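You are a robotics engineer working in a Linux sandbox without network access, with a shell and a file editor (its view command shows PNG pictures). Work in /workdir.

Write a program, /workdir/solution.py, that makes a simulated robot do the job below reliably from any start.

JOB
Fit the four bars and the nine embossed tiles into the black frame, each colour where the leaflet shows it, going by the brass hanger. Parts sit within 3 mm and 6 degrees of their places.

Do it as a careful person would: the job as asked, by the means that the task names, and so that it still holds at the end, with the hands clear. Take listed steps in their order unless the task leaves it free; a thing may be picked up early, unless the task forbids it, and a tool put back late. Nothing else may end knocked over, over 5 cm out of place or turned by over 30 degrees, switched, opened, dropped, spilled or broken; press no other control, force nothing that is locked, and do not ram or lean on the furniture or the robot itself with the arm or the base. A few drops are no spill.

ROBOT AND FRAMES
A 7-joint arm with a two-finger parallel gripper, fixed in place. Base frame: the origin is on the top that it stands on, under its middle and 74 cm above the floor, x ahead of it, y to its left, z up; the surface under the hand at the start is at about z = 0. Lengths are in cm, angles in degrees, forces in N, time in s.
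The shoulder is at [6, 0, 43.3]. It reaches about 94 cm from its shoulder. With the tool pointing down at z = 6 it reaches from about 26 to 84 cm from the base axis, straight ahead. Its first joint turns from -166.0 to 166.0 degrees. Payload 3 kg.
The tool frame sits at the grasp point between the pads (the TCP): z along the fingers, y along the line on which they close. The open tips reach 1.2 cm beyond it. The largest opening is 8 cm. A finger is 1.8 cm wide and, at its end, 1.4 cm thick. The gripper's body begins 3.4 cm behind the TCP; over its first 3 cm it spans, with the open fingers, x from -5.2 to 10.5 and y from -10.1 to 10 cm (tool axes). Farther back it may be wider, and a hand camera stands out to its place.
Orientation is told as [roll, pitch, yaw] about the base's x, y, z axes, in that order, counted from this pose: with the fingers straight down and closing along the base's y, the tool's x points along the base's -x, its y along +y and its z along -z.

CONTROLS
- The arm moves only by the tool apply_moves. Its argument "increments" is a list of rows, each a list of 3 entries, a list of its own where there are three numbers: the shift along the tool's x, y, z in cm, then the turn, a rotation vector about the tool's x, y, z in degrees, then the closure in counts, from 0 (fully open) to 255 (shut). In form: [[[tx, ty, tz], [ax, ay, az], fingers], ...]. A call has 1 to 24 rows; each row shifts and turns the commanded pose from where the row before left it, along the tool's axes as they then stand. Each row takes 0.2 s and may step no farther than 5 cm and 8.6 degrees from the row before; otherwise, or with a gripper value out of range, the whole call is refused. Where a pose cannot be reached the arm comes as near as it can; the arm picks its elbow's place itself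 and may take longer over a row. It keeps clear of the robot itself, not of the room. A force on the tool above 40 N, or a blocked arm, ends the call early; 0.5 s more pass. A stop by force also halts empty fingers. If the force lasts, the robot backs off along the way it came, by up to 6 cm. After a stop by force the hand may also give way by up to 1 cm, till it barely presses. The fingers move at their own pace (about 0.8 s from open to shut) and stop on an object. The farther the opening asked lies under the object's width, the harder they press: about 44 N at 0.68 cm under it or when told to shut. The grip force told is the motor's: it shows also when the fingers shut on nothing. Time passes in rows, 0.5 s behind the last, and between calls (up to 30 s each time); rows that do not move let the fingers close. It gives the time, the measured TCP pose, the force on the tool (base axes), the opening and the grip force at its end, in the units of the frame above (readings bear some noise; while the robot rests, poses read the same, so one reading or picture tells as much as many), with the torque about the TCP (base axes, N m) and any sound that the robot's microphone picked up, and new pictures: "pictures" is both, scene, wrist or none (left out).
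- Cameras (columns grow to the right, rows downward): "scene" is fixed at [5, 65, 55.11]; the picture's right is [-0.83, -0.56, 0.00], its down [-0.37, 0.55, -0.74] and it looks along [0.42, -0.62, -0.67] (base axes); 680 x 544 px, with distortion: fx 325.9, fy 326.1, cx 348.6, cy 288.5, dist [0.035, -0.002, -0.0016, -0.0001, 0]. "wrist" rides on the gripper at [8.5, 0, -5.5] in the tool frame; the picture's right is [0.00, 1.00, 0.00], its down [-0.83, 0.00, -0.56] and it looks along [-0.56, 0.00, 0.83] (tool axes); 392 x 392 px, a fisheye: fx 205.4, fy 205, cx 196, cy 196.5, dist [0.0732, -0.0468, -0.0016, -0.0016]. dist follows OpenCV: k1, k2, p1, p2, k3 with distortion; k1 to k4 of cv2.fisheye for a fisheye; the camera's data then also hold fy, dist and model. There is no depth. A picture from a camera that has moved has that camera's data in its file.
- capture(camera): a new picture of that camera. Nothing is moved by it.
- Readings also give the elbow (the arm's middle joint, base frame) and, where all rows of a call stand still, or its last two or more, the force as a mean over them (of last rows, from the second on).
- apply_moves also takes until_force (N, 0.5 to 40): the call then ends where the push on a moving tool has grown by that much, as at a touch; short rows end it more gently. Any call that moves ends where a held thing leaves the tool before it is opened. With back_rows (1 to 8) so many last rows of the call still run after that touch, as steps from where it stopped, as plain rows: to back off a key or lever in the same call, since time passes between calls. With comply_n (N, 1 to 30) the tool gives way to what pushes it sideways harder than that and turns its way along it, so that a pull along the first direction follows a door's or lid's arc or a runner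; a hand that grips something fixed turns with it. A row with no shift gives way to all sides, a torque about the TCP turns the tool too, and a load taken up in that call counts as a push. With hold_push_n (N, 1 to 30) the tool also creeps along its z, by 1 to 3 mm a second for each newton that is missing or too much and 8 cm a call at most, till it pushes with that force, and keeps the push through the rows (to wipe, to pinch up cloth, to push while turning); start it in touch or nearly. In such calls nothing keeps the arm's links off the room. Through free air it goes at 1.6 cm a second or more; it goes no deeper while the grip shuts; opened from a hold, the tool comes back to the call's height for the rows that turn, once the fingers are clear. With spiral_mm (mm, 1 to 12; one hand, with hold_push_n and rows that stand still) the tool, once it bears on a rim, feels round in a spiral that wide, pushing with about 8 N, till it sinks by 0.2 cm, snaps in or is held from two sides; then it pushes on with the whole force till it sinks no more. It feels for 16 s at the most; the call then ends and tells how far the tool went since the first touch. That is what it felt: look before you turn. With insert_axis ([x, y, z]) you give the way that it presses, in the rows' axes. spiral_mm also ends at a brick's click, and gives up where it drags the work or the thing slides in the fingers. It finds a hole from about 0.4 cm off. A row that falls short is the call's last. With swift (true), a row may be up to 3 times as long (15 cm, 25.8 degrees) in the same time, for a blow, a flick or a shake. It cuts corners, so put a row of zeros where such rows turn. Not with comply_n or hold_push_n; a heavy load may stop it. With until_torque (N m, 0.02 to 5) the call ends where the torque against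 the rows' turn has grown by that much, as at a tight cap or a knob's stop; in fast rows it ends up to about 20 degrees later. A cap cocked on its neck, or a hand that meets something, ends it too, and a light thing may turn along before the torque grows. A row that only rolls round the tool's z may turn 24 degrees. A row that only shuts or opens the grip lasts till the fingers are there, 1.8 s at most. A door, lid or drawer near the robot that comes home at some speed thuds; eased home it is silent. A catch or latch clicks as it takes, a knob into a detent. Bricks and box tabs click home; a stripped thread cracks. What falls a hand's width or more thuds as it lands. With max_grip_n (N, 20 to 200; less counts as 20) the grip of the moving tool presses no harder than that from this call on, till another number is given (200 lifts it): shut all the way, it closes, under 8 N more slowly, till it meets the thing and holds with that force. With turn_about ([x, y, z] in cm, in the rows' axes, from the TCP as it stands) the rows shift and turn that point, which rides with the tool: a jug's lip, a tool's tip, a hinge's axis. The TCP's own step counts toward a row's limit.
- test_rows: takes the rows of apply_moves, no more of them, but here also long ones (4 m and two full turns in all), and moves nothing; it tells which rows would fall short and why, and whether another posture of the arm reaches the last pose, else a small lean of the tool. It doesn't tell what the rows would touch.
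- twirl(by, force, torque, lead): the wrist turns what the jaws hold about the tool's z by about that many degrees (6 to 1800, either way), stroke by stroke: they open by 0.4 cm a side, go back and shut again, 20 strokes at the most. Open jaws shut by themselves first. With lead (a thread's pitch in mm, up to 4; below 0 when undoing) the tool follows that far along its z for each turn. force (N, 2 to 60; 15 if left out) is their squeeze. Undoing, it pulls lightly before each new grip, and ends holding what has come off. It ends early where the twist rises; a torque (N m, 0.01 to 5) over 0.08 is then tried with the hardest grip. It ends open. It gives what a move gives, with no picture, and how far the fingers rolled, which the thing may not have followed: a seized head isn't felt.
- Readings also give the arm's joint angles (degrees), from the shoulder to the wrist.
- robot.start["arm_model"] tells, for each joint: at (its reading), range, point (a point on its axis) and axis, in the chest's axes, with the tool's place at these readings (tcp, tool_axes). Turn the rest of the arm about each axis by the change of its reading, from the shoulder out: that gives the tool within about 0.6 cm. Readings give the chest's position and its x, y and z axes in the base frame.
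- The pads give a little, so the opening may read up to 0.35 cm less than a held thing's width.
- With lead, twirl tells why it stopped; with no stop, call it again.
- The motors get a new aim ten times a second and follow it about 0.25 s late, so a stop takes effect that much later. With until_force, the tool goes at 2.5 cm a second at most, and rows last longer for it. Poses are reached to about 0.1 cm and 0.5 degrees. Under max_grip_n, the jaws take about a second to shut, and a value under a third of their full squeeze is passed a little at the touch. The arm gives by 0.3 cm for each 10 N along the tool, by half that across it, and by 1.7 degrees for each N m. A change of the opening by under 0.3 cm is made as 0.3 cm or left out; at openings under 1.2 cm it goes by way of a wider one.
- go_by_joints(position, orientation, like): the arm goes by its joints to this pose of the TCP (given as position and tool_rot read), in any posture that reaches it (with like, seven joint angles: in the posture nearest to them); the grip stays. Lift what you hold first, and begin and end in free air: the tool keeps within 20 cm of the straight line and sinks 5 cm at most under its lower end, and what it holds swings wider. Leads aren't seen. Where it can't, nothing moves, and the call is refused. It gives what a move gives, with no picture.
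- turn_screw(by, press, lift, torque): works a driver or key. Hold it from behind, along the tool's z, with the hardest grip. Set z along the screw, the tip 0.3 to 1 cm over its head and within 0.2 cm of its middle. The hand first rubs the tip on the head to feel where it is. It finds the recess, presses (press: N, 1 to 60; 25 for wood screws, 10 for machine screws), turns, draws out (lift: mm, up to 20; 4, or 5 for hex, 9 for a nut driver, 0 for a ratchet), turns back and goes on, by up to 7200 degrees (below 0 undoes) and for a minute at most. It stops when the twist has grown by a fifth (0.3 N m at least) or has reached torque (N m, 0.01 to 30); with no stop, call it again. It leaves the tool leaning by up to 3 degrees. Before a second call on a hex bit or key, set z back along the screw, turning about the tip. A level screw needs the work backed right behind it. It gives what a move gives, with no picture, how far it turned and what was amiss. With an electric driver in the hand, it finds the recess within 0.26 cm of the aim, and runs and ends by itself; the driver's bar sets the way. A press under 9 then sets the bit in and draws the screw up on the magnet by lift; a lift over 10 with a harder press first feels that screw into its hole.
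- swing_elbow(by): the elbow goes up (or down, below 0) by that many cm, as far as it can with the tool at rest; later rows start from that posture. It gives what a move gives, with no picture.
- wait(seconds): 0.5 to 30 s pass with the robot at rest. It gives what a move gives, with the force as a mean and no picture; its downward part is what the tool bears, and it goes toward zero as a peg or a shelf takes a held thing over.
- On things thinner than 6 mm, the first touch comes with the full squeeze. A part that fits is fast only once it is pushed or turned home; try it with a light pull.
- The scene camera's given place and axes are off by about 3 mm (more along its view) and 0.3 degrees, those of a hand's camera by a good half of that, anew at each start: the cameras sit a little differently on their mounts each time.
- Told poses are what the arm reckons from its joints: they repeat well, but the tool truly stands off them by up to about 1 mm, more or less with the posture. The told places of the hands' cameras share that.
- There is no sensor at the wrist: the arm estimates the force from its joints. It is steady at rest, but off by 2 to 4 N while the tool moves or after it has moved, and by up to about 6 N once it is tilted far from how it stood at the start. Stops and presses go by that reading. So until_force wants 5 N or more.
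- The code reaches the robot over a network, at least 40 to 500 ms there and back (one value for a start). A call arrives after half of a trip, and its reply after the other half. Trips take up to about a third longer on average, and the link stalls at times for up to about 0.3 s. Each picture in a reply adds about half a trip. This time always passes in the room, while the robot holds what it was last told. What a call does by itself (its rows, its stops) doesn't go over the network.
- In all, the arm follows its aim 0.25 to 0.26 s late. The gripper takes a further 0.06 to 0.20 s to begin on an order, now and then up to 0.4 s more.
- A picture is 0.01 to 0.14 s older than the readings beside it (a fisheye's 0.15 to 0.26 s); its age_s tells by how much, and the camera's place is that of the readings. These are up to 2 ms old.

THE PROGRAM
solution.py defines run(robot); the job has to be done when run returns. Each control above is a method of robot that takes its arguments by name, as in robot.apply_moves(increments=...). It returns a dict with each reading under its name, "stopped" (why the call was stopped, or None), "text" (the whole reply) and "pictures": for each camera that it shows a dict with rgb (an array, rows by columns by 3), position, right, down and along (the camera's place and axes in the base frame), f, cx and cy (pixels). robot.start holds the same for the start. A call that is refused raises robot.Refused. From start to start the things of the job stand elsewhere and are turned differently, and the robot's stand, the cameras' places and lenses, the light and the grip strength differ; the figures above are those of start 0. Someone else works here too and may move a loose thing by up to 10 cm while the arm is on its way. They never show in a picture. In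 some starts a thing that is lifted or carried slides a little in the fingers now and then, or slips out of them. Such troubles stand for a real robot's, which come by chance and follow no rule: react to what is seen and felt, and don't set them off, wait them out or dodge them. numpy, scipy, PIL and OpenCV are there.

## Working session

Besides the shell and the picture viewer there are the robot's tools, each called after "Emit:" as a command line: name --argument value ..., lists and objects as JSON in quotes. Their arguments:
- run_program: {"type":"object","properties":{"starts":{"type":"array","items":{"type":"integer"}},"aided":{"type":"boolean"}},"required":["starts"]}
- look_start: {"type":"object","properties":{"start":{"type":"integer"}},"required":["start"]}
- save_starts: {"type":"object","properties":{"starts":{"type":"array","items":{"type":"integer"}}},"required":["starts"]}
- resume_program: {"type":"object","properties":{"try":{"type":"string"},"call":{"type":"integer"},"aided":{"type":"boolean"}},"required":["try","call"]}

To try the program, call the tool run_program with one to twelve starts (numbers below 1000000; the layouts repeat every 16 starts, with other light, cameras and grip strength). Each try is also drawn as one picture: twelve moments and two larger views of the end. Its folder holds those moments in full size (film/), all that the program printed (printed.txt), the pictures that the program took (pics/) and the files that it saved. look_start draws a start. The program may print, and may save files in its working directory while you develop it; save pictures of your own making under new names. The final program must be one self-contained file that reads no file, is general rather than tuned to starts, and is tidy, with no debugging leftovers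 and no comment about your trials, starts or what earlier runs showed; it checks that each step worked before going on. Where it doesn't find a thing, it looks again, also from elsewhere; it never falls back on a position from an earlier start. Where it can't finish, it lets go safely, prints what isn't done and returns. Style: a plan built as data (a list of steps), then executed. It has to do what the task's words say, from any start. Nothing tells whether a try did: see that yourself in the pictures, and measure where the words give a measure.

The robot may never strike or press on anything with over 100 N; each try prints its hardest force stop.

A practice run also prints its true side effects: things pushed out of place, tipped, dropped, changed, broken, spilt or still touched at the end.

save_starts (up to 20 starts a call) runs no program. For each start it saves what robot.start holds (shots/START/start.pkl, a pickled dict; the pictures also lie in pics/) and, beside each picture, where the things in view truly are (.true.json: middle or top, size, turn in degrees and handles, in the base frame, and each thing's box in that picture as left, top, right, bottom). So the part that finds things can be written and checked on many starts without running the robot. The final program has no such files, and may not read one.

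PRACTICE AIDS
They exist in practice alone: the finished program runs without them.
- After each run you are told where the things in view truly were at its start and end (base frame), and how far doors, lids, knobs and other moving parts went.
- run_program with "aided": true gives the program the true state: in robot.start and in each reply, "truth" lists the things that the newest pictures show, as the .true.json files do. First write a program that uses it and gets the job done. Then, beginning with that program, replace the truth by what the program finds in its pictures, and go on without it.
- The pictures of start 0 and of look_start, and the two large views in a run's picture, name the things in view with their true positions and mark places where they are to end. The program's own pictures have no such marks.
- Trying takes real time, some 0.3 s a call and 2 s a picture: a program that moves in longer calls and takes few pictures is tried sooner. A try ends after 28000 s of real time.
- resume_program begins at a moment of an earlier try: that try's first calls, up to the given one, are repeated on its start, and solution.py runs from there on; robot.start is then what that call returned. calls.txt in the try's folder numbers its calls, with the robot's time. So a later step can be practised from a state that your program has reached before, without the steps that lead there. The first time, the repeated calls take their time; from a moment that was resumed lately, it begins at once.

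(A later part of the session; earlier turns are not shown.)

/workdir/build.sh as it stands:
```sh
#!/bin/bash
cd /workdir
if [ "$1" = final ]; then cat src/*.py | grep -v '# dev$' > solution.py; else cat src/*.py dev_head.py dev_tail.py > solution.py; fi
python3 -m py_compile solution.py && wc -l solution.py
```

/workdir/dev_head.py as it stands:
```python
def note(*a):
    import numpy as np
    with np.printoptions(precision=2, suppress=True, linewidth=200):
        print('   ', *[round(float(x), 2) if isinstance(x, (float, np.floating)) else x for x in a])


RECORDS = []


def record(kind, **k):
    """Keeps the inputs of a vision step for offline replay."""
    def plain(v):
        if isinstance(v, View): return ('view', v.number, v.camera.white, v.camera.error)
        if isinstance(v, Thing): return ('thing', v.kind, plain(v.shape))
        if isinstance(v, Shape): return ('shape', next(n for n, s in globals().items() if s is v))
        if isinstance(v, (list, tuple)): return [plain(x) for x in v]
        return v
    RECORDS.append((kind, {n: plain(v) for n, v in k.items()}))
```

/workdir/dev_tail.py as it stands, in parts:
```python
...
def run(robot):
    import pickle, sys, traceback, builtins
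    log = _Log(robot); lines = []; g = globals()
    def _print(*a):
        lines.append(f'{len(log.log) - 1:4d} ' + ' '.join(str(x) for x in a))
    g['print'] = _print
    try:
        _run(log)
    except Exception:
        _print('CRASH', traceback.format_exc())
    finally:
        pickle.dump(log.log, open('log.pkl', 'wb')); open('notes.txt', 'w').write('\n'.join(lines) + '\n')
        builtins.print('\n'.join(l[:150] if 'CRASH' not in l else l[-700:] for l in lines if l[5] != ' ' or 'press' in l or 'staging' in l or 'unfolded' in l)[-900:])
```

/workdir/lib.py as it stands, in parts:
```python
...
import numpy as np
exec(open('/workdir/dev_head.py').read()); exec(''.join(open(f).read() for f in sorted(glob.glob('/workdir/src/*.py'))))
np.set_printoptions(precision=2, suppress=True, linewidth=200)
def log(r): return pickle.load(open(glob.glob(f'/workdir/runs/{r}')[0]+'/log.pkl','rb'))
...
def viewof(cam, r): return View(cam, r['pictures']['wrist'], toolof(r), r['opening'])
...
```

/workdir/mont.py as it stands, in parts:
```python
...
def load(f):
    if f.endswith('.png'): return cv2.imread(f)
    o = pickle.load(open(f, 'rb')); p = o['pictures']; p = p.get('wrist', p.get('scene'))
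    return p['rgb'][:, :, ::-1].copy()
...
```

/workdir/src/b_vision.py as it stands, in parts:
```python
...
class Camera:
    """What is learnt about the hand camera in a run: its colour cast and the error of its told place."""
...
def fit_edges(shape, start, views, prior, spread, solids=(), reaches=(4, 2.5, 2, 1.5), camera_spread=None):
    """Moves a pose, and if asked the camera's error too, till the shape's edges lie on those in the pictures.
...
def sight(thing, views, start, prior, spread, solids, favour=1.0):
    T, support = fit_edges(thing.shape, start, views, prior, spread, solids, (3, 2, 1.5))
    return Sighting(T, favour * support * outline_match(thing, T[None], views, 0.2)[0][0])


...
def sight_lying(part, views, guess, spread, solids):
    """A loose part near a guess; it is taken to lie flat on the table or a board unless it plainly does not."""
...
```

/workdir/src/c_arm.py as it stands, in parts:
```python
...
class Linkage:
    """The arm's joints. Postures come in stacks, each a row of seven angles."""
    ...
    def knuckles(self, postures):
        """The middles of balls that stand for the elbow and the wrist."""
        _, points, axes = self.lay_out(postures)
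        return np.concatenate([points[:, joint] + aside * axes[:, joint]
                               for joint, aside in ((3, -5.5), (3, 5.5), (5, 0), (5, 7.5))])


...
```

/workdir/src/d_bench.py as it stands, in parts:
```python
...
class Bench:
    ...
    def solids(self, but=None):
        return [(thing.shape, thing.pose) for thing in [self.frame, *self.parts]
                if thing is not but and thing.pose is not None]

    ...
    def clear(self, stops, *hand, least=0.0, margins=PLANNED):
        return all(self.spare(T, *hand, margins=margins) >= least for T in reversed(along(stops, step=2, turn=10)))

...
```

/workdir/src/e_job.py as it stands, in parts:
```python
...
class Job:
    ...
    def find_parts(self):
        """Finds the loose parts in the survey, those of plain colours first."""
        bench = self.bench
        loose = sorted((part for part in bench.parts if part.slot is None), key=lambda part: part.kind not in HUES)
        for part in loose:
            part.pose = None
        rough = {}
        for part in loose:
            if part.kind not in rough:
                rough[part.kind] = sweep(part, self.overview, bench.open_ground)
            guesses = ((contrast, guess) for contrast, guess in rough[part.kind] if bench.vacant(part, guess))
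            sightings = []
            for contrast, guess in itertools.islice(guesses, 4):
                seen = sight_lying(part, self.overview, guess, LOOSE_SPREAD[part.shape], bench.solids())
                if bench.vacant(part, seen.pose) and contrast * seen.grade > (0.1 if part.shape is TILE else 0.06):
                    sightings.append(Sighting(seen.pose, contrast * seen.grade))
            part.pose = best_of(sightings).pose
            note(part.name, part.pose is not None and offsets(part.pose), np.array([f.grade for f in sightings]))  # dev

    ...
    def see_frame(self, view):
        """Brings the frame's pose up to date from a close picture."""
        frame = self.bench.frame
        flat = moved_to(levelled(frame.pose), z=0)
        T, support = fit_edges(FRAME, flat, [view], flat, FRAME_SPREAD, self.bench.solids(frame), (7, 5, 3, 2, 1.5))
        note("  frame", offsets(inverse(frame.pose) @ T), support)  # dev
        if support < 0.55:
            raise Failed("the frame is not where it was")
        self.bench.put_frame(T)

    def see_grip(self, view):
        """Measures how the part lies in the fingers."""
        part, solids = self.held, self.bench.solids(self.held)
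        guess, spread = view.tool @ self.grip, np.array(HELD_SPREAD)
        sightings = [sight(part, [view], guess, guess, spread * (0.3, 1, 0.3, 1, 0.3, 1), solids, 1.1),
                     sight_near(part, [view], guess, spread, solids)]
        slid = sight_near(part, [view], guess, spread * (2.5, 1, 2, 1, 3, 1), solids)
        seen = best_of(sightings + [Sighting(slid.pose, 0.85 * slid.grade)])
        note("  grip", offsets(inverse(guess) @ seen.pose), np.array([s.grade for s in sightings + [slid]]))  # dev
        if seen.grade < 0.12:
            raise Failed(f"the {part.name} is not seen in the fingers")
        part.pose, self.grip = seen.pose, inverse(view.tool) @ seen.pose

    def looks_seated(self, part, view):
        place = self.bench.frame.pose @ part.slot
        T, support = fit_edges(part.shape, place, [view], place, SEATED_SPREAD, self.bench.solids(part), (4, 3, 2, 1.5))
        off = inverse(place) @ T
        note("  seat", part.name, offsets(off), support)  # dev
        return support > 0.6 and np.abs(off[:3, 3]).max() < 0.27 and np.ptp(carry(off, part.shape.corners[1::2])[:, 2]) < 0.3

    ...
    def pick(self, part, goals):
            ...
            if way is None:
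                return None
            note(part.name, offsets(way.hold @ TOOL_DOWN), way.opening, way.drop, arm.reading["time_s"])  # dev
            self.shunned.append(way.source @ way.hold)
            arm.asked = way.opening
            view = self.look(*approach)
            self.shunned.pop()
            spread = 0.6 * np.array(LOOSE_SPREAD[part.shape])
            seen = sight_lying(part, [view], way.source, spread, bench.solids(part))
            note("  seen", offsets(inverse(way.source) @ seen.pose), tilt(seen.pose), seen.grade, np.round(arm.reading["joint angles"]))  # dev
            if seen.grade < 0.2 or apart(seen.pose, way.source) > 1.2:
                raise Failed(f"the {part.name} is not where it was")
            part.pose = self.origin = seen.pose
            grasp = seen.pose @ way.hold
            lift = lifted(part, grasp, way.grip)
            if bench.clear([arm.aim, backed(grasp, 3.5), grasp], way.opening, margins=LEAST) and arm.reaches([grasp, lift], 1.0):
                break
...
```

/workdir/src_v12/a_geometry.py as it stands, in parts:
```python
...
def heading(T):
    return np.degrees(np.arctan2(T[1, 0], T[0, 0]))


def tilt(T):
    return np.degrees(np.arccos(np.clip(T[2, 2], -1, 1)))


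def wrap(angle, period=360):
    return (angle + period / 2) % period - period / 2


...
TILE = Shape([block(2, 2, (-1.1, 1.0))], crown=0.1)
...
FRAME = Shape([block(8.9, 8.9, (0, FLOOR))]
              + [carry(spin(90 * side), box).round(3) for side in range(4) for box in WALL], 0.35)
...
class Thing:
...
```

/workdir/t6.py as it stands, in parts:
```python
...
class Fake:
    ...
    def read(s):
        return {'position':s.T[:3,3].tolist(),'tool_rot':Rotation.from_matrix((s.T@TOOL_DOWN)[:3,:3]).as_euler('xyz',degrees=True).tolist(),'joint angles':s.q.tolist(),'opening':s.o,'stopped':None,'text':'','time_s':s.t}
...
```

View /workdir/m.png

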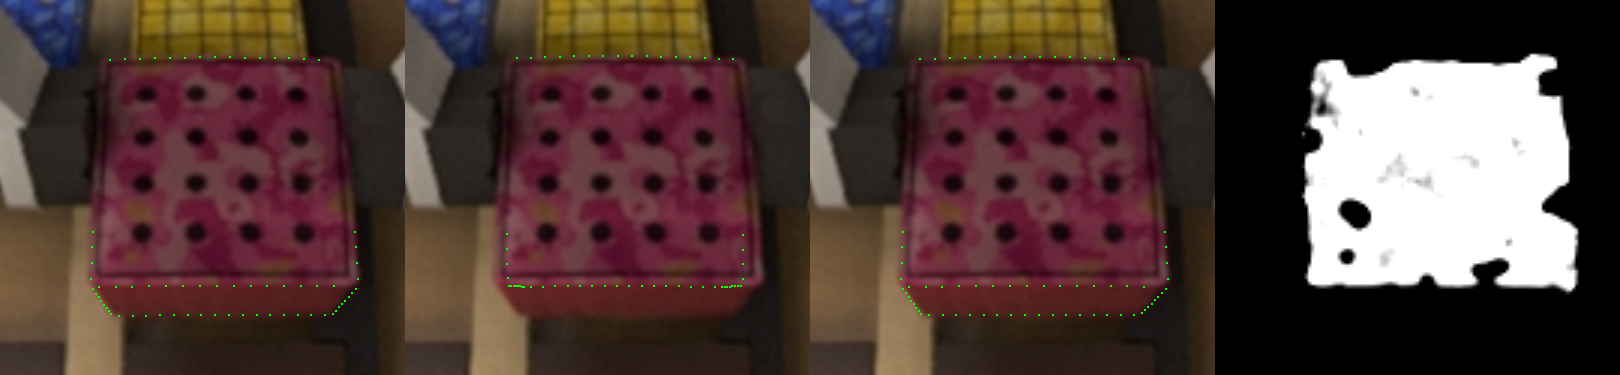

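```bash
cd /workdir && export OMP_NUM_THREADS=1; python3 - <<'E'
def sub(f,a,b,n=1):
    s=open(f).read(); assert s.count(a)>=1,(f,a); assert n==0 or s.count(a)==n,(f,a,s.count(a)); open(f,'w').write(s.replace(a,b))
sub('dev_head.py',"('view', v.number, v.camera.white, v.camera.error)","('view', v.told, v.camera.white, v.camera.error)")
sub('dev_tail.py',"pickle.dump(log.log, open('log.pkl', 'wb'));","pickle.dump(log.log, open('log.pkl', 'wb')); pickle.dump(RECORDS, open('records.pkl', 'wb'));")
f='src/e_job.py'
sub(f,"        rough = {}\n","        rough = {}\n        record('survey', views=self.overview, frame=bench.frame.pose, leaflet=bench.leaflet.pose, slots=[p.slot for p in bench.parts])  # dev\n")
sub(f,"        T, support = fit_edges(FRAME, flat, [view]","        record('frame', view=view, flat=flat, solids=self.bench.solids(frame))  # dev\n        T, support = fit_edges(FRAME, flat, [view]")
sub(f,"        sightings = [sight(part, [view], guess, guess, spread * (0.3","        record('grip', view=view, part=part, guess=guess, solids=solids)  # dev\n        sightings = [sight(part, [view], guess, guess, spread * (0.3")
sub(f,"        T, support = fit_edges(part.shape, place, [view]","        record('seat', view=view, part=part, place=place, solids=self.bench.solids(part))  # dev\n        T, support = fit_edges(part.shape, place, [view]")
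sub(f,"            seen = sight_lying(part, [view], way.source","            record('close', view=view, part=part, guess=way.source, solids=bench.solids(part))  # dev\n            seen = sight_lying(part, [view], way.source")
E
cat > replay.py <<'E'
from lib import *
import lib
lib.note=lambda *a:None; lib.print=lambda *a:None
class Replay:
    Refused=KeyError
    def __init__(s,L): s.L=L; s.i=0; s.start=L[0][2]
    def __getattr__(s,name):
        def call(**k):
            s.i+=1; n,kw,r=s.L[s.i]; assert n==name,(s.i,n,name)
            if isinstance(r,str): raise KeyError(r)
            return r
        return call
for r in sys.argv[1:]:
    RECORDS.clear(); R=Replay(log(r))
    try: run(R)
    except Exception as e: sys.stdout.write(f'{r} {e!r}\n')
    pickle.dump(RECORDS,open(f'runs/{r}/records.pkl','wb')); sys.stdout.write(f'{r} {R.i} {len(RECORDS)}\n')
E
cat >> lib.py <<'E'
def cases(run,kind):
    L=log(run); pics=[(i,np.array(r['pictures']['wrist']['position']),np.array(r['pictures']['wrist']['along'])) for i,(n,kw,r) in enumerate(L) if i and isinstance(r,dict) and r.get('pictures')]
    at=[0]
    def back(v):
        if isinstance(v,tuple) and v[0]=='view':
            m=[i for i,p,a in pics if abs(p-v[1][:3,3]).max()<1e-6]; i=min(m,key=lambda i:abs(i-at[0])); at[0]=i
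            cam=Camera(); cam.white,cam.error=v[2:]; w=viewof(cam,L[i][2]); w.call=i; w.truth=L[i][2].get('truth',[]); return w
        if isinstance(v,tuple) and v[0]=='thing': return Thing(v[1],back(v[2]))
        if isinstance(v,tuple) and v[0]=='shape': return globals()[v[1]]
        if isinstance(v,list): return [back(x) for x in v]
        return v
    import types
    for k,d in pickle.load(open(f'/workdir/runs/{run}/records.pkl','rb')):
        if k==kind: yield types.SimpleNamespace(run=run,**{n:back(v) for n,v in d.items()})
def truth_of(views,part,T):
    c=[t for v in views for t in v.truth if t['name'].startswith(part.kind)]
    return min(c,key=lambda t:np.linalg.norm(t['centre']-T[:3,3]),default=None)
def miss(T,t,part):
    return np.r_[T[:3,3]-t['centre'],wrap(heading(T)-t['yaw'],90 if part.shape is TILE else 180),tilt(T)-t['tilt']]
E
(python3 replay.py 013_start2 013_start13 > o1.txt 2>&1 & python3 replay.py 013_start14 013_start5 > o2.txt 2>&1; wait); cat o1.txt o2.txt; ./build.sh
```

```text
013_start2 390 84
013_start13 408 86
013_start14 433 88
013_start5 428 91
1522 solution.py
```

Emit:
run_program --starts '[1,3,4,6,7,8]' --aided true

```text
start 1: the program ran to its end; ended at 764 s after 405 calls; force stops 0; side effects: none; picture: runs/014_start1/film.png
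truly, at the start (base frame, cm): tile frame middle [30.5, 23.4, 0.9], turned -89.0 degrees; dark bar middle [17.7, 49.9, 1.4], turned -50.0 degrees; dark bar middle [31.7, 51.9, 1.4], turned -94.0 degrees; pale bar middle [26.7, 52.2, 1.4], turned -94.0 degrees; pale bar middle [41.0, 43.1, 1.4], turned -74.0 degrees; purple embossed tile middle [26.5, -1.8, 1.9], turned -99.0 degrees; orange embossed tile middle [35.2, -6.3, 1.9], turned 160.0 degrees; teal embossed tile middle [19.0, -0.6, 1.9], turned -99.0 degrees; green embossed tile middle [17.8, -8.1, 1.9], turned -99.0 degrees; silver embossed tile middle [38.8, 7.3, 1.9], turned -28.0 degrees; pink embossed tile middle [20.3, 6.9, 1.9], turned -99.0 degrees; red embossed tile middle [40.8, -0.4, 1.9], turned 133.0 degrees; blue embossed tile middle [27.8, 5.7, 1.9], turned -99.0 degrees; yellow embossed tile middle [25.8, -14.5, 1.9], turned -118.0 degrees; tile panel leaflet middle [55.9, 28.1, 13.3], turned -89.0 degrees; inked tile board middle [27.4, -2.9, 0.4], turned -99.0 degrees
truly, at the end (base frame, cm): tile frame middle [30.4, 23.0, 0.9], turned -91.0 degrees; dark bar middle [27.1, 23.0, 1.2], turned -91.0 degrees; dark bar middle [32.5, 23.0, 1.2], turned -91.0 degrees; pale bar middle [29.8, 20.3, 1.2], turned 179.0 degrees; pale bar middle [29.8, 25.7, 1.2], turned 179.0 degrees; purple embossed tile middle [24.4, 28.4, 1.7], turned -91.0 degrees; orange embossed tile middle [24.5, 23.0, 1.7], turned 179.0 degrees; teal embossed tile middle [24.4, 17.6, 1.7], turned -91.0 degrees; green embossed tile middle [29.8, 28.4, 1.7], turned -91.0 degrees; silver embossed tile middle [29.7, 22.9, 1.7], turned -1.0 degrees; pink embossed tile middle [29.7, 17.6, 1.7], turned -91.0 degrees; red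 embossed tile middle [35.2, 28.3, 1.7], turned 179.0 degrees; blue embossed tile middle [35.1, 22.9, 1.7], turned 0.0 degrees; yellow embossed tile middle [35.2, 17.6, 1.7], turned -91.0 degrees; tile panel leaflet middle [55.9, 28.1, 13.3], turned -89.0 degrees; inked tile board middle [27.4, -2.9, 0.4], turned -99.0 degrees
  18     unfolded 0 [ 32.  -0. -11. 166.   0.  14.  21.]
  43       press dark bar 0.01
  47       press dark bar 0.02
 147 Trouble at 'fit the yellow tile': the fingers missed the yellow tile
 157     unfolded 0 [ 55.  24.  -1. 127.   1.  30.  34.]
 230     unfolded 0 [  41.   10.    1.  150.   -1.   20. -136.]
 262 Trouble at 'fit the silver tile': stopped in row 3: the held thing left the tool; the commanded pose is now the measured one
 320     unfolded 0 [ 40.  10.   1. 151.  -1.  20.  43.]
 331     unfolded 0 [ 63.  10. -19. 151.  10.  20.  36.]
 366     unfolded 0 [  26.    2.    2.  162.   -1.   15. -149.]
 397       press pink tile 0.0
 402       press silver tile 0.01
 405     unfolded 0 [ 35.   6.   1. 157.  -0.  18. -53.]
 405 All four bars and nine tiles sit in the frame.

start 3: the program ran to its end; ended at 610 s after 350 calls; force stops 0; side effects: none; picture: runs/014_start3/film.png
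truly, at the start (base frame, cm): tile frame middle [29.1, 26.2, 0.9], turned -90.0 degrees; dark bar middle [17.3, 46.2, 1.4], turned -89.0 degrees; dark bar middle [29.3, 50.8, 1.4], turned 77.0 degrees; pale bar middle [25.3, 51.7, 1.4], turned -98.0 degrees; pale bar middle [41.4, 54.1, 1.4], turned -57.0 degrees; purple embossed tile middle [31.2, -2.1, 1.9], turned -134.0 degrees; orange embossed tile middle [39.4, -9.7, 1.9], turned 90.0 degrees; teal embossed tile middle [20.7, -0.6, 1.9], turned -87.0 degrees; green embossed tile middle [23.5, -14.9, 1.8], turned 76.0 degrees; silver embossed tile middle [37.4, 10.3, 1.9], turned -34.0 degrees; pink embossed tile middle [20.4, 7.0, 1.9], turned -87.0 degrees; red embossed tile middle [38.9, 1.6, 1.9], turned 118.0 degrees; blue embossed tile middle [28.3, 9.6, 1.9], turned 140.0 degrees; yellow embossed tile middle [31.8, -12.8, 1.9], turned 143.0 degrees; tile panel leaflet middle [55.2, 21.8, 13.3], turned -89.0 degrees; inked tile board middle [29.4, -1.2, 0.4], turned -87.0 degrees
truly, at the end (base frame, cm): tile frame middle [29.2, 25.3, 0.9], turned -90.0 degrees; dark bar middle [31.2, 25.3, 1.2], turned -89.0 degrees; dark bar middle [25.8, 25.3, 1.2], turned 90.0 degrees; pale bar middle [28.5, 28.0, 1.2], turned -180.0 degrees; pale bar middle [28.5, 22.6, 1.2], turned 0.0 degrees; purple embossed tile middle [23.1, 30.6, 1.7], turned 0.0 degrees; orange embossed tile middle [23.1, 25.2, 1.7], turned 180.0 degrees; teal embossed tile middle [23.1, 19.8, 1.7], turned -90.0 degrees; green embossed tile middle [28.4, 30.6, 1.7], turned 90.0 degrees; silver embossed tile middle [28.4, 25.2, 1.7], turned 0.0 degrees; pink embossed tile middle [28.7, 19.8, 1.7], turned -89.0 degrees; red embossed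 tile middle [33.8, 30.7, 1.7], turned -180.0 degrees; blue embossed tile middle [33.8, 25.4, 1.7], turned 91.0 degrees; yellow embossed tile middle [34.1, 20.0, 1.7], turned -90.0 degrees; tile panel leaflet middle [55.2, 21.8, 13.3], turned -89.0 degrees; frame bar board middle [28.9, 52.3, 0.4], turned -98.0 degrees
 111     unfolded 0 [  34.    6.    3.  156.   -1.   18. -142.]
 180     unfolded 0 [ 36.   7.   2. 155.  -0.  18. -51.]
 287     unfolded 0 [  42.   12.    2.  148.   -2.   21. -134.]
 341       press orange tile 0.01
 350     unfolded 0 [ 38.   8.   2. 153.  -1.  19. -97.]
 350 All four bars and nine tiles sit in the frame.

start 4: the program ran to its end; ended at 1011 s after 627 calls; force stops 0; side effects: none; picture: runs/014_start4/film.png
truly, at the start (base frame, cm): tile frame middle [31.6, 19.4, 0.9], turned -80.0 degrees; dark bar middle [18.0, 44.4, 1.4], turned 55.0 degrees; dark bar middle [31.8, 47.8, 1.4], turned 90.0 degrees; pale bar middle [25.6, 46.2, 1.4], turned -92.0 degrees; pale bar middle [40.6, 39.7, 1.4], turned 80.0 degrees; purple embossed tile middle [25.9, -4.9, 1.9], turned -16.0 degrees; orange embossed tile middle [42.9, -15.1, 1.6], turned 56.0 degrees; teal embossed tile middle [19.5, -6.6, 1.9], turned -89.0 degrees; green embossed tile middle [19.7, -14.2, 1.9], turned -89.0 degrees; silver embossed tile middle [42.0, -1.6, 1.7], turned -93.0 degrees; pink embossed tile middle [19.4, 1.0, 1.9], turned -89.0 degrees; red embossed tile middle [34.7, -6.2, 1.9], turned -89.0 degrees; blue embossed tile middle [28.2, 4.7, 1.9], turned 176.0 degrees; yellow embossed tile middle [28.6, -18.9, 1.9], turned 121.0 degrees; craft foil roll middle [63.0, -33.0, 7.5], turned 90.0 degrees; inked tile board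 middle [28.2, -7.4, 0.4], turned -89.0 degrees
truly, at the end (base frame, cm): tile frame middle [31.7, 19.5, 0.9], turned -82.0 degrees; dark bar middle [33.8, 19.7, 1.2], turned 98.0 degrees; dark bar middle [28.4, 19.0, 1.2], turned 98.0 degrees; pale bar middle [31.5, 16.7, 1.2], turned -172.0 degrees; pale bar middle [30.7, 22.0, 1.2], turned 8.0 degrees; purple embossed tile middle [25.0, 24.1, 1.7], turned 8.0 degrees; orange embossed tile middle [25.8, 18.6, 1.7], turned 98.0 degrees; teal embossed tile middle [26.6, 13.3, 1.7], turned -81.0 degrees; green embossed tile middle [30.3, 24.6, 1.7], turned -82.0 degrees; silver embossed tile middle [31.2, 19.3, 1.7], turned 8.0 degrees; pink embossed tile middle [31.8, 14.0, 1.7], turned -82.0 degrees; red embossed tile middle [35.7, 25.5, 1.7], turned 8.0 degrees; blue embossed tile middle [36.4, 20.1, 1.7], turned -82.0 degrees; yellow embossed tile middle [37.1, 14.7, 1.7], turned -172.0 degrees; tile panel leaflet middle [55.9, 19.8, 13.3], turned -93.0 degrees; frame bar board middle [29.1, 47.1, 0.4], turned -92.0 degrees
.   7.   2. 155.  -0.  18.  31.]
 322     unfolded 0 [ 58.   8. -19. 155.   8.  18.  25.]
 352     unfolded 0 [  21.    1.    3.  165.    0.   15. -156.]
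 377     unfolded 0 [ 25.   3.   5. 162.  -0.  15. -69.]
 381 Trouble at 'fit the purple tile': the purple tile is not where it was
 393     unfolded 0 [ 54.  24.   1. 127.   0.  30.  75.]
 405 Trouble at 'fit the purple tile': the frame is not where it was
 436 Trouble at 'fit the purple tile': the frame is not where it was
 477     unfolded 0 [  35.    6.    2.  156.   -1.   18. -143.]
 522       press teal tile 1.32
 523 Trouble at 'fit the teal tile': the teal tile does not sit in its place
 576 Trouble at 'fit the orange tile': the orange tile lies askew in the fingers
 595     unfolded 0 [ 21.  -1.  -4. 168.  -1.  14.  19.]
 627     unfolded 0 [ 31.   4.   2. 159.  -1.  16. -93.]
 627 All four bars and nine tiles sit in the frame.

start 6: the program ran to its end; ended at 798 s after 505 calls; force stops 0; side effects: none; picture: runs/014_start6/film.png
truly, at the start (base frame, cm): tile frame middle [35.0, 31.9, 0.9], turned -91.0 degrees; dark bar middle [14.6, 52.7, 1.1], turned -123.0 degrees; dark bar middle [32.0, 58.2, 1.4], turned -104.0 degrees; pale bar middle [26.3, 60.6, 1.4], turned -90.0 degrees; pale bar middle [38.7, 54.4, 1.4], turned -99.0 degrees; purple embossed tile middle [29.5, 6.7, 1.9], turned 6.0 degrees; orange embossed tile middle [42.4, -5.4, 1.6], turned 74.0 degrees; teal embossed tile middle [20.3, 8.7, 1.9], turned -94.0 degrees; green embossed tile middle [19.8, 1.1, 1.9], turned -94.0 degrees; silver embossed tile middle [35.9, 15.4, 1.9], turned -94.0 degrees; pink embossed tile middle [22.4, 15.7, 1.9], turned -25.0 degrees; red embossed tile middle [36.1, 6.1, 1.9], turned 148.0 degrees; blue embossed tile middle [28.4, 15.8, 1.9], turned -94.0 degrees; yellow embossed tile middle [27.4, 0.7, 1.9], turned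 -94.0 degrees; tile panel leaflet middle [56.8, 42.5, 13.3], turned -91.0 degrees; inked tile board middle [28.8, 7.2, 0.4], turned -94.0 degrees
truly, at the end (base frame, cm): tile frame middle [35.0, 32.3, 0.9], turned -90.0 degrees; dark bar middle [31.6, 32.3, 1.2], turned -90.0 degrees; dark bar middle [37.0, 32.3, 1.2], turned -89.0 degrees; pale bar middle [34.4, 29.6, 1.2], turned -180.0 degrees; pale bar middle [34.3, 35.0, 1.2], turned -180.0 degrees; purple embossed tile middle [28.8, 37.6, 1.7], turned 0.0 degrees; orange embossed tile middle [28.9, 32.2, 1.7], turned 90.0 degrees; teal embossed tile middle [28.9, 26.8, 1.7], turned -89.0 degrees; green embossed tile middle [34.2, 37.6, 1.7], turned -90.0 degrees; silver embossed tile middle [34.3, 32.2, 1.7], turned -90.0 degrees; pink embossed tile middle [34.2, 26.8, 1.7], turned 0.0 degrees; red embossed tile middle [39.6, 37.7, 1.7], turned -179.0 degrees; blue embossed tile middle [39.7, 32.3, 1.7], turned -89.0 degrees; yellow embossed tile middle [39.7, 27.0, 1.7], turned 1.0 degrees; tile panel leaflet middle [56.8, 42.5, 13.3], turned -91.0 degrees; inked tile board middle [28.8, 7.2, 0.4], turned -94.0 degrees
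     unfolded 0 [ 20.  -1.  -3. 167.  -1.  14.  -2.]
 104 Trouble at 'fit the second pale bar': stopped in row 8: the force on the tool changed by as much as was asked; the commanded pose now lies on the
 126 Trouble at 'fit the second pale bar': stopped in row 6: the held thing left the tool; the commanded pose is now the measured one
 137     unfolded 0 [ 19.  -1.  -2. 168.  -2.  14.  19.]
 208       press yellow tile -0.03
 274 Trouble at 'fit the blue tile': the blue tile does not go in
 300     unfolded 0 [  42.   12.    2.  147.   -2.   21. -134.]
 349 Trouble at 'fit the green tile': stopped in row 5: the held thing left the tool; the commanded pose is now the measured one
 405     unfolded 0 [  40.    9.    0.  152.    0.   19. -140.]
 502       press pink tile 0.01
 505     unfolded 0 [  42.    8.   -2.  153.    1.   19. -141.]
 505 All four bars and nine tiles sit in the frame.

start 7: the program ran to its end; ended at 937 s after 522 calls; force stops 0; side effects: none; picture: runs/014_start7/film.png
truly, at the start (base frame, cm): tile frame middle [28.8, 34.5, 0.9], turned -83.0 degrees; dark bar middle [18.0, 57.2, 1.4], turned -53.0 degrees; dark bar middle [29.4, 62.8, 1.4], turned -79.0 degrees; pale bar middle [28.4, 54.6, 1.4], turned 101.0 degrees; pale bar middle [34.7, 69.2, 1.4], turned 77.0 degrees; purple embossed tile middle [28.2, 10.9, 1.9], turned 31.0 degrees; orange embossed tile middle [42.3, -1.0, 1.7], turned -72.0 degrees; teal embossed tile middle [21.3, 10.4, 1.9], turned -99.0 degrees; green embossed tile middle [20.2, 2.9, 1.9], turned -99.0 degrees; silver embossed tile middle [42.2, 18.8, 1.9], turned 89.0 degrees; pink embossed tile middle [22.5, 17.9, 1.9], turned -99.0 degrees; red embossed tile middle [39.3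, 13.0, 1.9], turned -162.0 degrees; blue embossed tile middle [30.0, 18.3, 1.9], turned 123.0 degrees; yellow embossed tile middle [28.9, -1.1, 1.9], turned 29.0 degrees; craft foil roll middle [63.0, -18.0, 7.5], turned 90.0 degrees; inked tile board middle [29.7, 8.1, 0.4], turned -99.0 degrees
truly, at the end (base frame, cm): tile frame middle [28.6, 34.2, 0.9], turned -84.0 degrees; dark bar middle [30.6, 34.4, 1.2], turned -84.0 degrees; dark bar middle [25.3, 33.8, 1.2], turned -84.0 degrees; pale bar middle [27.7, 36.8, 1.2], turned 6.0 degrees; pale bar middle [28.3, 31.4, 1.2], turned 6.0 degrees; purple embossed tile middle [22.0, 38.9, 1.7], turned 5.0 degrees; orange embossed tile middle [22.6, 33.5, 1.7], turned 5.0 degrees; teal embossed tile middle [23.1, 28.1, 1.7], turned -85.0 degrees; green embossed tile middle [27.4, 39.4, 1.7], turned -84.0 degrees; silver embossed tile middle [27.9, 34.0, 1.7], turned 96.0 degrees; pink embossed tile middle [28.4, 28.7, 1.7], turned -84.0 degrees; red embossed tile middle [32.8, 39.9, 1.7], turned -84.0 degrees; blue embossed tile middle [33.3, 34.5, 1.7], turned -174.0 degrees; yellow embossed tile middle [33.8, 29.3, 1.7], turned 96.0 degrees; tile panel leaflet middle [58.5, 39.1, 13.3], turned -90.0 degrees; inked tile board middle [29.7, 8.1, 0.4], turned -99.0 degrees
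the 
 187 Trouble at 'fit the first pale bar': stopped in row 8: the force on the tool changed by as much as was asked; the commanded pose now lies on the 
 204 Trouble at 'fit the first pale bar': stopped in row 7: the force on the tool changed by as much as was asked; the commanded pose now lies on the 
 215     unfolded 0 [ 20.  -1.  -3. 167.  -1.  14.  38.]
 356       ## 356 apply_moves the forearm leant on something, up to 110 N | hardest press of base, trunk or arm so far: 109 N | stopped in row 1: the 
 356 Trouble at 'fit the green tile': stopped in row 1: the arm was blocked (forearm on something outside); the commanded pose is now the measured one
 362     unfolded 0 [ 16.  -0.   5. 166.   1.  14.  19.]
 506 Trouble at 'fit the orange tile': the frame is not where it was
 522     unfolded 0 [ 46.  15.   2. 141.  -2.  24. -97.]
 522 All four bars and nine tiles sit in the frame.

start 8: the program ran to its end; ended at 1071 s after 555 calls; force stops 0; side effects: none; picture: runs/014_start8/film.png
truly, at the start (base frame, cm): tile frame middle [33.0, 35.3, 0.9], turned -89.0 degrees; dark bar middle [13.4, 55.9, 1.1], turned 54.0 degrees; dark bar middle [30.5, 62.4, 1.4], turned -93.0 degrees; pale bar middle [25.5, 62.7, 1.4], turned -93.0 degrees; pale bar middle [35.9, 54.6, 1.4], turned 97.0 degrees; purple embossed tile middle [28.4, 7.0, 1.9], turned -89.0 degrees; orange embossed tile middle [43.0, -6.0, 1.8], turned -109.0 degrees; teal embossed tile middle [20.8, 6.9, 1.9], turned -89.0 degrees; green embossed tile middle [20.9, -0.7, 1.9], turned -89.0 degrees; silver embossed tile middle [36.4, 13.3, 1.9], turned -175.0 degrees; pink embossed tile middle [20.7, 14.5, 1.9], turned -89.0 degrees; red embossed tile middle [37.8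, 7.0, 1.9], turned 146.0 degrees; blue embossed tile middle [33.6, 20.2, 1.6], turned 90.0 degrees; yellow embossed tile middle [34.9, -4.9, 1.9], turned -50.0 degrees; tile panel leaflet middle [58.1, 36.3, 13.3], turned -90.0 degrees; inked tile board middle [29.4, 6.0, 0.4], turned -89.0 degrees
truly, at the end (base frame, cm): tile frame middle [33.1, 34.5, 0.9], turned -89.0 degrees; dark bar middle [35.1, 34.6, 1.2], turned 91.0 degrees; dark bar middle [29.7, 34.5, 1.2], turned -89.0 degrees; pale bar middle [32.5, 31.8, 1.2], turned -179.0 degrees; pale bar middle [32.4, 37.2, 1.2], turned 1.0 degrees; purple embossed tile middle [26.9, 39.7, 1.7], turned -89.0 degrees; orange embossed tile middle [27.0, 34.3, 1.7], turned -90.0 degrees; teal embossed tile middle [27.0, 28.9, 1.7], turned -89.0 degrees; green embossed tile middle [32.3, 39.8, 1.7], turned -89.0 degrees; silver embossed tile middle [32.3, 34.4, 1.7], turned -179.0 degrees; pink embossed tile middle [32.4, 29.0, 1.7], turned -89.0 degrees; red embossed tile middle [37.6, 39.9, 1.7], turned -179.0 degrees; blue embossed tile middle [37.7, 34.5, 1.7], turned 91.0 degrees; yellow embossed tile middle [37.9, 29.2, 1.7], turned 2.0 degrees; tile panel leaflet middle [58.1, 36.3, 13.3], turned -90.0 degrees; inked tile board middle [29.4, 6.0, 0.4], turned -89.0 degrees
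': stopped in row 7: the force on the tool changed by as much as was asked; the commanded pose now lies on the 
 215 Trouble at 'fit the yellow tile': the frame is not where it was
 233     unfolded 0 [ 20.  -1.  -3. 167.  -1.  14.  18.]
 361 Trouble at 'fit the purple tile': the frame is not where it was
 379     unfolded 0 [ 20.  -1.  -3. 167.  -0.  14.  -2.]
 391 Trouble at 'fit the purple tile': the frame is not where it was
 409     unfolded 0 [ 20.  -1.  -3. 167.  -0.  14.  38.]
 420 Trouble at 'fit the purple tile': the frame is not where it was
 449 Trouble at 'fit the purple tile': the frame is not where it was
 490     unfolded 0 [  50.   19.    1.  135.   -1.   27. -128.]
 543       press purple tile 0.05
 548       press pink tile 0.03
 552       press silver tile 0.05
 555     unfolded 0 [ 47.  14.   0. 143.  -0.  23.  46.]
 555 All four bars and nine tiles sit in the frame.
```

```bash
cd /workdir && export OMP_NUM_THREADS=1; cat > nn.sh <<'E'
#!/bin/bash
awk -v a=$2 -v b=$3 '$1>=a && $1<=b' /workdir/runs/$1/notes.txt | grep -v -E '^ +[0-9]+     (red|orange|yellow|green|teal|blue|purple|pink|silver) tile \[.*\] \[' | grep -v -E 'leaflet \[|frame in survey' | sed 's/apply_moves stopped in row \([0-9]*\): the force on the tool changed.*/touch \1/; s/  */ /g' | cut -c1-${4:-130}
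E
chmod +x nn.sh; ./nn.sh 014_start7 335 363 200; grep ends runs/014_start7/notes.txt; python3 - <<'E'
from lib import *
L=log('014_start7'); K=Linkage(L[0][2])
for i in range(345,363):
    n,kw,r=L[i]
    if n!='test_rows': print(i,n[:5],len(kw.get('increments',[])),r['position'],r['tool_rot'],np.round(r['joint angles']),r['elbow'],r['opening'],K.knuckles(np.array([r['joint angles']]))[:,1].min().round(1))
print(L[356][2]['text'][:400]); print(np.array([np.r_[a,b] for a,b,c in L[356][1]['increments']]))
E
```

```text
 341 in (-1, 1) 0.5 0.01 [-0.2 1.3 1.6]
 344 frame [-0.2 -0.19 -0.03 -0. 0. -0.01] 0.93
 344 seat blue tile [-0.04 0.08 -0.06 -0.35 1.15 -0.1 ] 0.84
 345 ## 345 test_rows would fall short: row 4 (row 4: the arm would meet the robot's body; short by 2.6 cm and 0.0 degrees; another posture of the arm r
 346 ## 346 test_rows would fall short: row 5 (row 5: the arm would meet the robot's body; short by 2.6 cm and 0.0 degrees; another posture of the arm r
 347 ## 347 test_rows would fall short: row 5 (row 5: the arm would meet the robot's body; short by 2.6 cm and 0.0 degrees; another posture of the arm r
 348 ## 348 test_rows would fall short: row 6 (row 6: the arm would meet the robot's body; short by 2.6 cm and 0.0 degrees; another posture of the arm r
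 349 ## 349 test_rows would fall short: row 6 (row 6: the arm would meet the robot's body; short by 2.6 cm and 0.0 degrees; another posture of the arm r
 351 green tile [ 0.71 0. 1.33 0. 36. 0. ] 5.4 0.5 691.8
 353 seen [ 0. -0.06 0. 0. 0. -0.33] 0.0 1.04 [ -1. 23. 4. 164. 11. 28. 0.]
 356 ## 356 apply_moves the forearm leant on something, up to 110 N | hardest press of base, trunk or arm so far: 109 N | stopped in row 1: the arm was bl
 356 Trouble at 'fit the green tile': stopped in row 1: the arm was blocked (forearm on something outside); the commanded pose is now the measured one
 362 unfolded 0 [ 16. -0. 5. 166. 1. 14. 19.]
   5     ends (np.float64(-26.0), np.float64(93.0))
352 apply 14 [26.32, 9.47, 8.17] [0.0, 28.0, 14.5] [ 14.  22.   7. 163.   1.  23.   6.] [24.7, 5.7, 69.49] 5.46 0.5
353 apply 7 [24.22, 2.32, 8.04] [0.1, 35.9, -8.3] [ -1.  23.   4. 164.  11.  28.   0.] [25.99, 0.2, 69.1] 5.46 -5.3
355 apply 1 [22.76, 2.39, 6.03] [0.1, 35.9, -8.7] [ -2.  28.   5. 164.  12.  23.  -0.] [28.31, -0.0, 67.2] 5.46 -5.6
356 apply 7 [22.91, 2.45, 6.14] [-0.5, 35.5, -8.4] [-51.  38.  32. 161. -51.  34.  43.] [25.1, -16.7, 63.8] 5.46 -21.4
357 apply 1 [23.96, 2.25, 7.67] [-0.6, 35.5, -8.4] [-54.  35.  37. 162. -46.  36.  40.] [23.82, -16.21, 65.4] 5.46 -21.0
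359 apply 11 [35.02, -7.97, 24.95] [-0.1, 12.1, 0.0] [-63. -26.  56. 165.  26.  46. -33.] [7.8, 11.59, 73.8] 8.0 -3.2
361 apply 8 [35.0, 12.03, 24.97] [0.0, 12.1, 0.1] [-41. -32.  69. 161.  43.  54. -11.] [0.41, 15.01, 71.81] 8.0 10.6
362 go_by 0 [38.06, 12.02, 18.98] [0.2, 0.3, 0.1] [ 16.  -0.   5. 166.   1.  14.  19.] [13.59, 2.91, 74.88] 8.0 -2.3
time_s: 706.1
position: [22.91, 2.45, 6.14]
tool_rot: [-0.5, 35.5, -8.4]
wrist_force: [2.2, 0.7, -0.9]
moment: [-0.11, 0.25, 0.1]
opening: 5.46
gripper_force: 0.1
joint angles: [-51.0, 38.1, 31.8, 161.2, -50.6, 33.8, 43.4]
elbow: [25.1, -16.7, 63.8]
joints allow a turn about the tool's z of: [150.0, -260.0]
the forearm leant on something, up to 110 N
chest position: [0.0, -0.02, 43.29]
chest axes:
[[ 0.   0.   0.5 -0.  -0.   0. ]
 [-0.   0.   0.5  0.   0.   0. ]
 [ 0.   0.   0.5 -0.   0.   0. ]
 [ 0.  -0.   0.5  0.   0.   0. ]
 [-0.  -0.   0.5 -0.   0.   0. ]
 [-0.   0.   0.5  0.   0.  -0. ]
 [-0.   0.   0.5 -0.   0.   0. ]]
```

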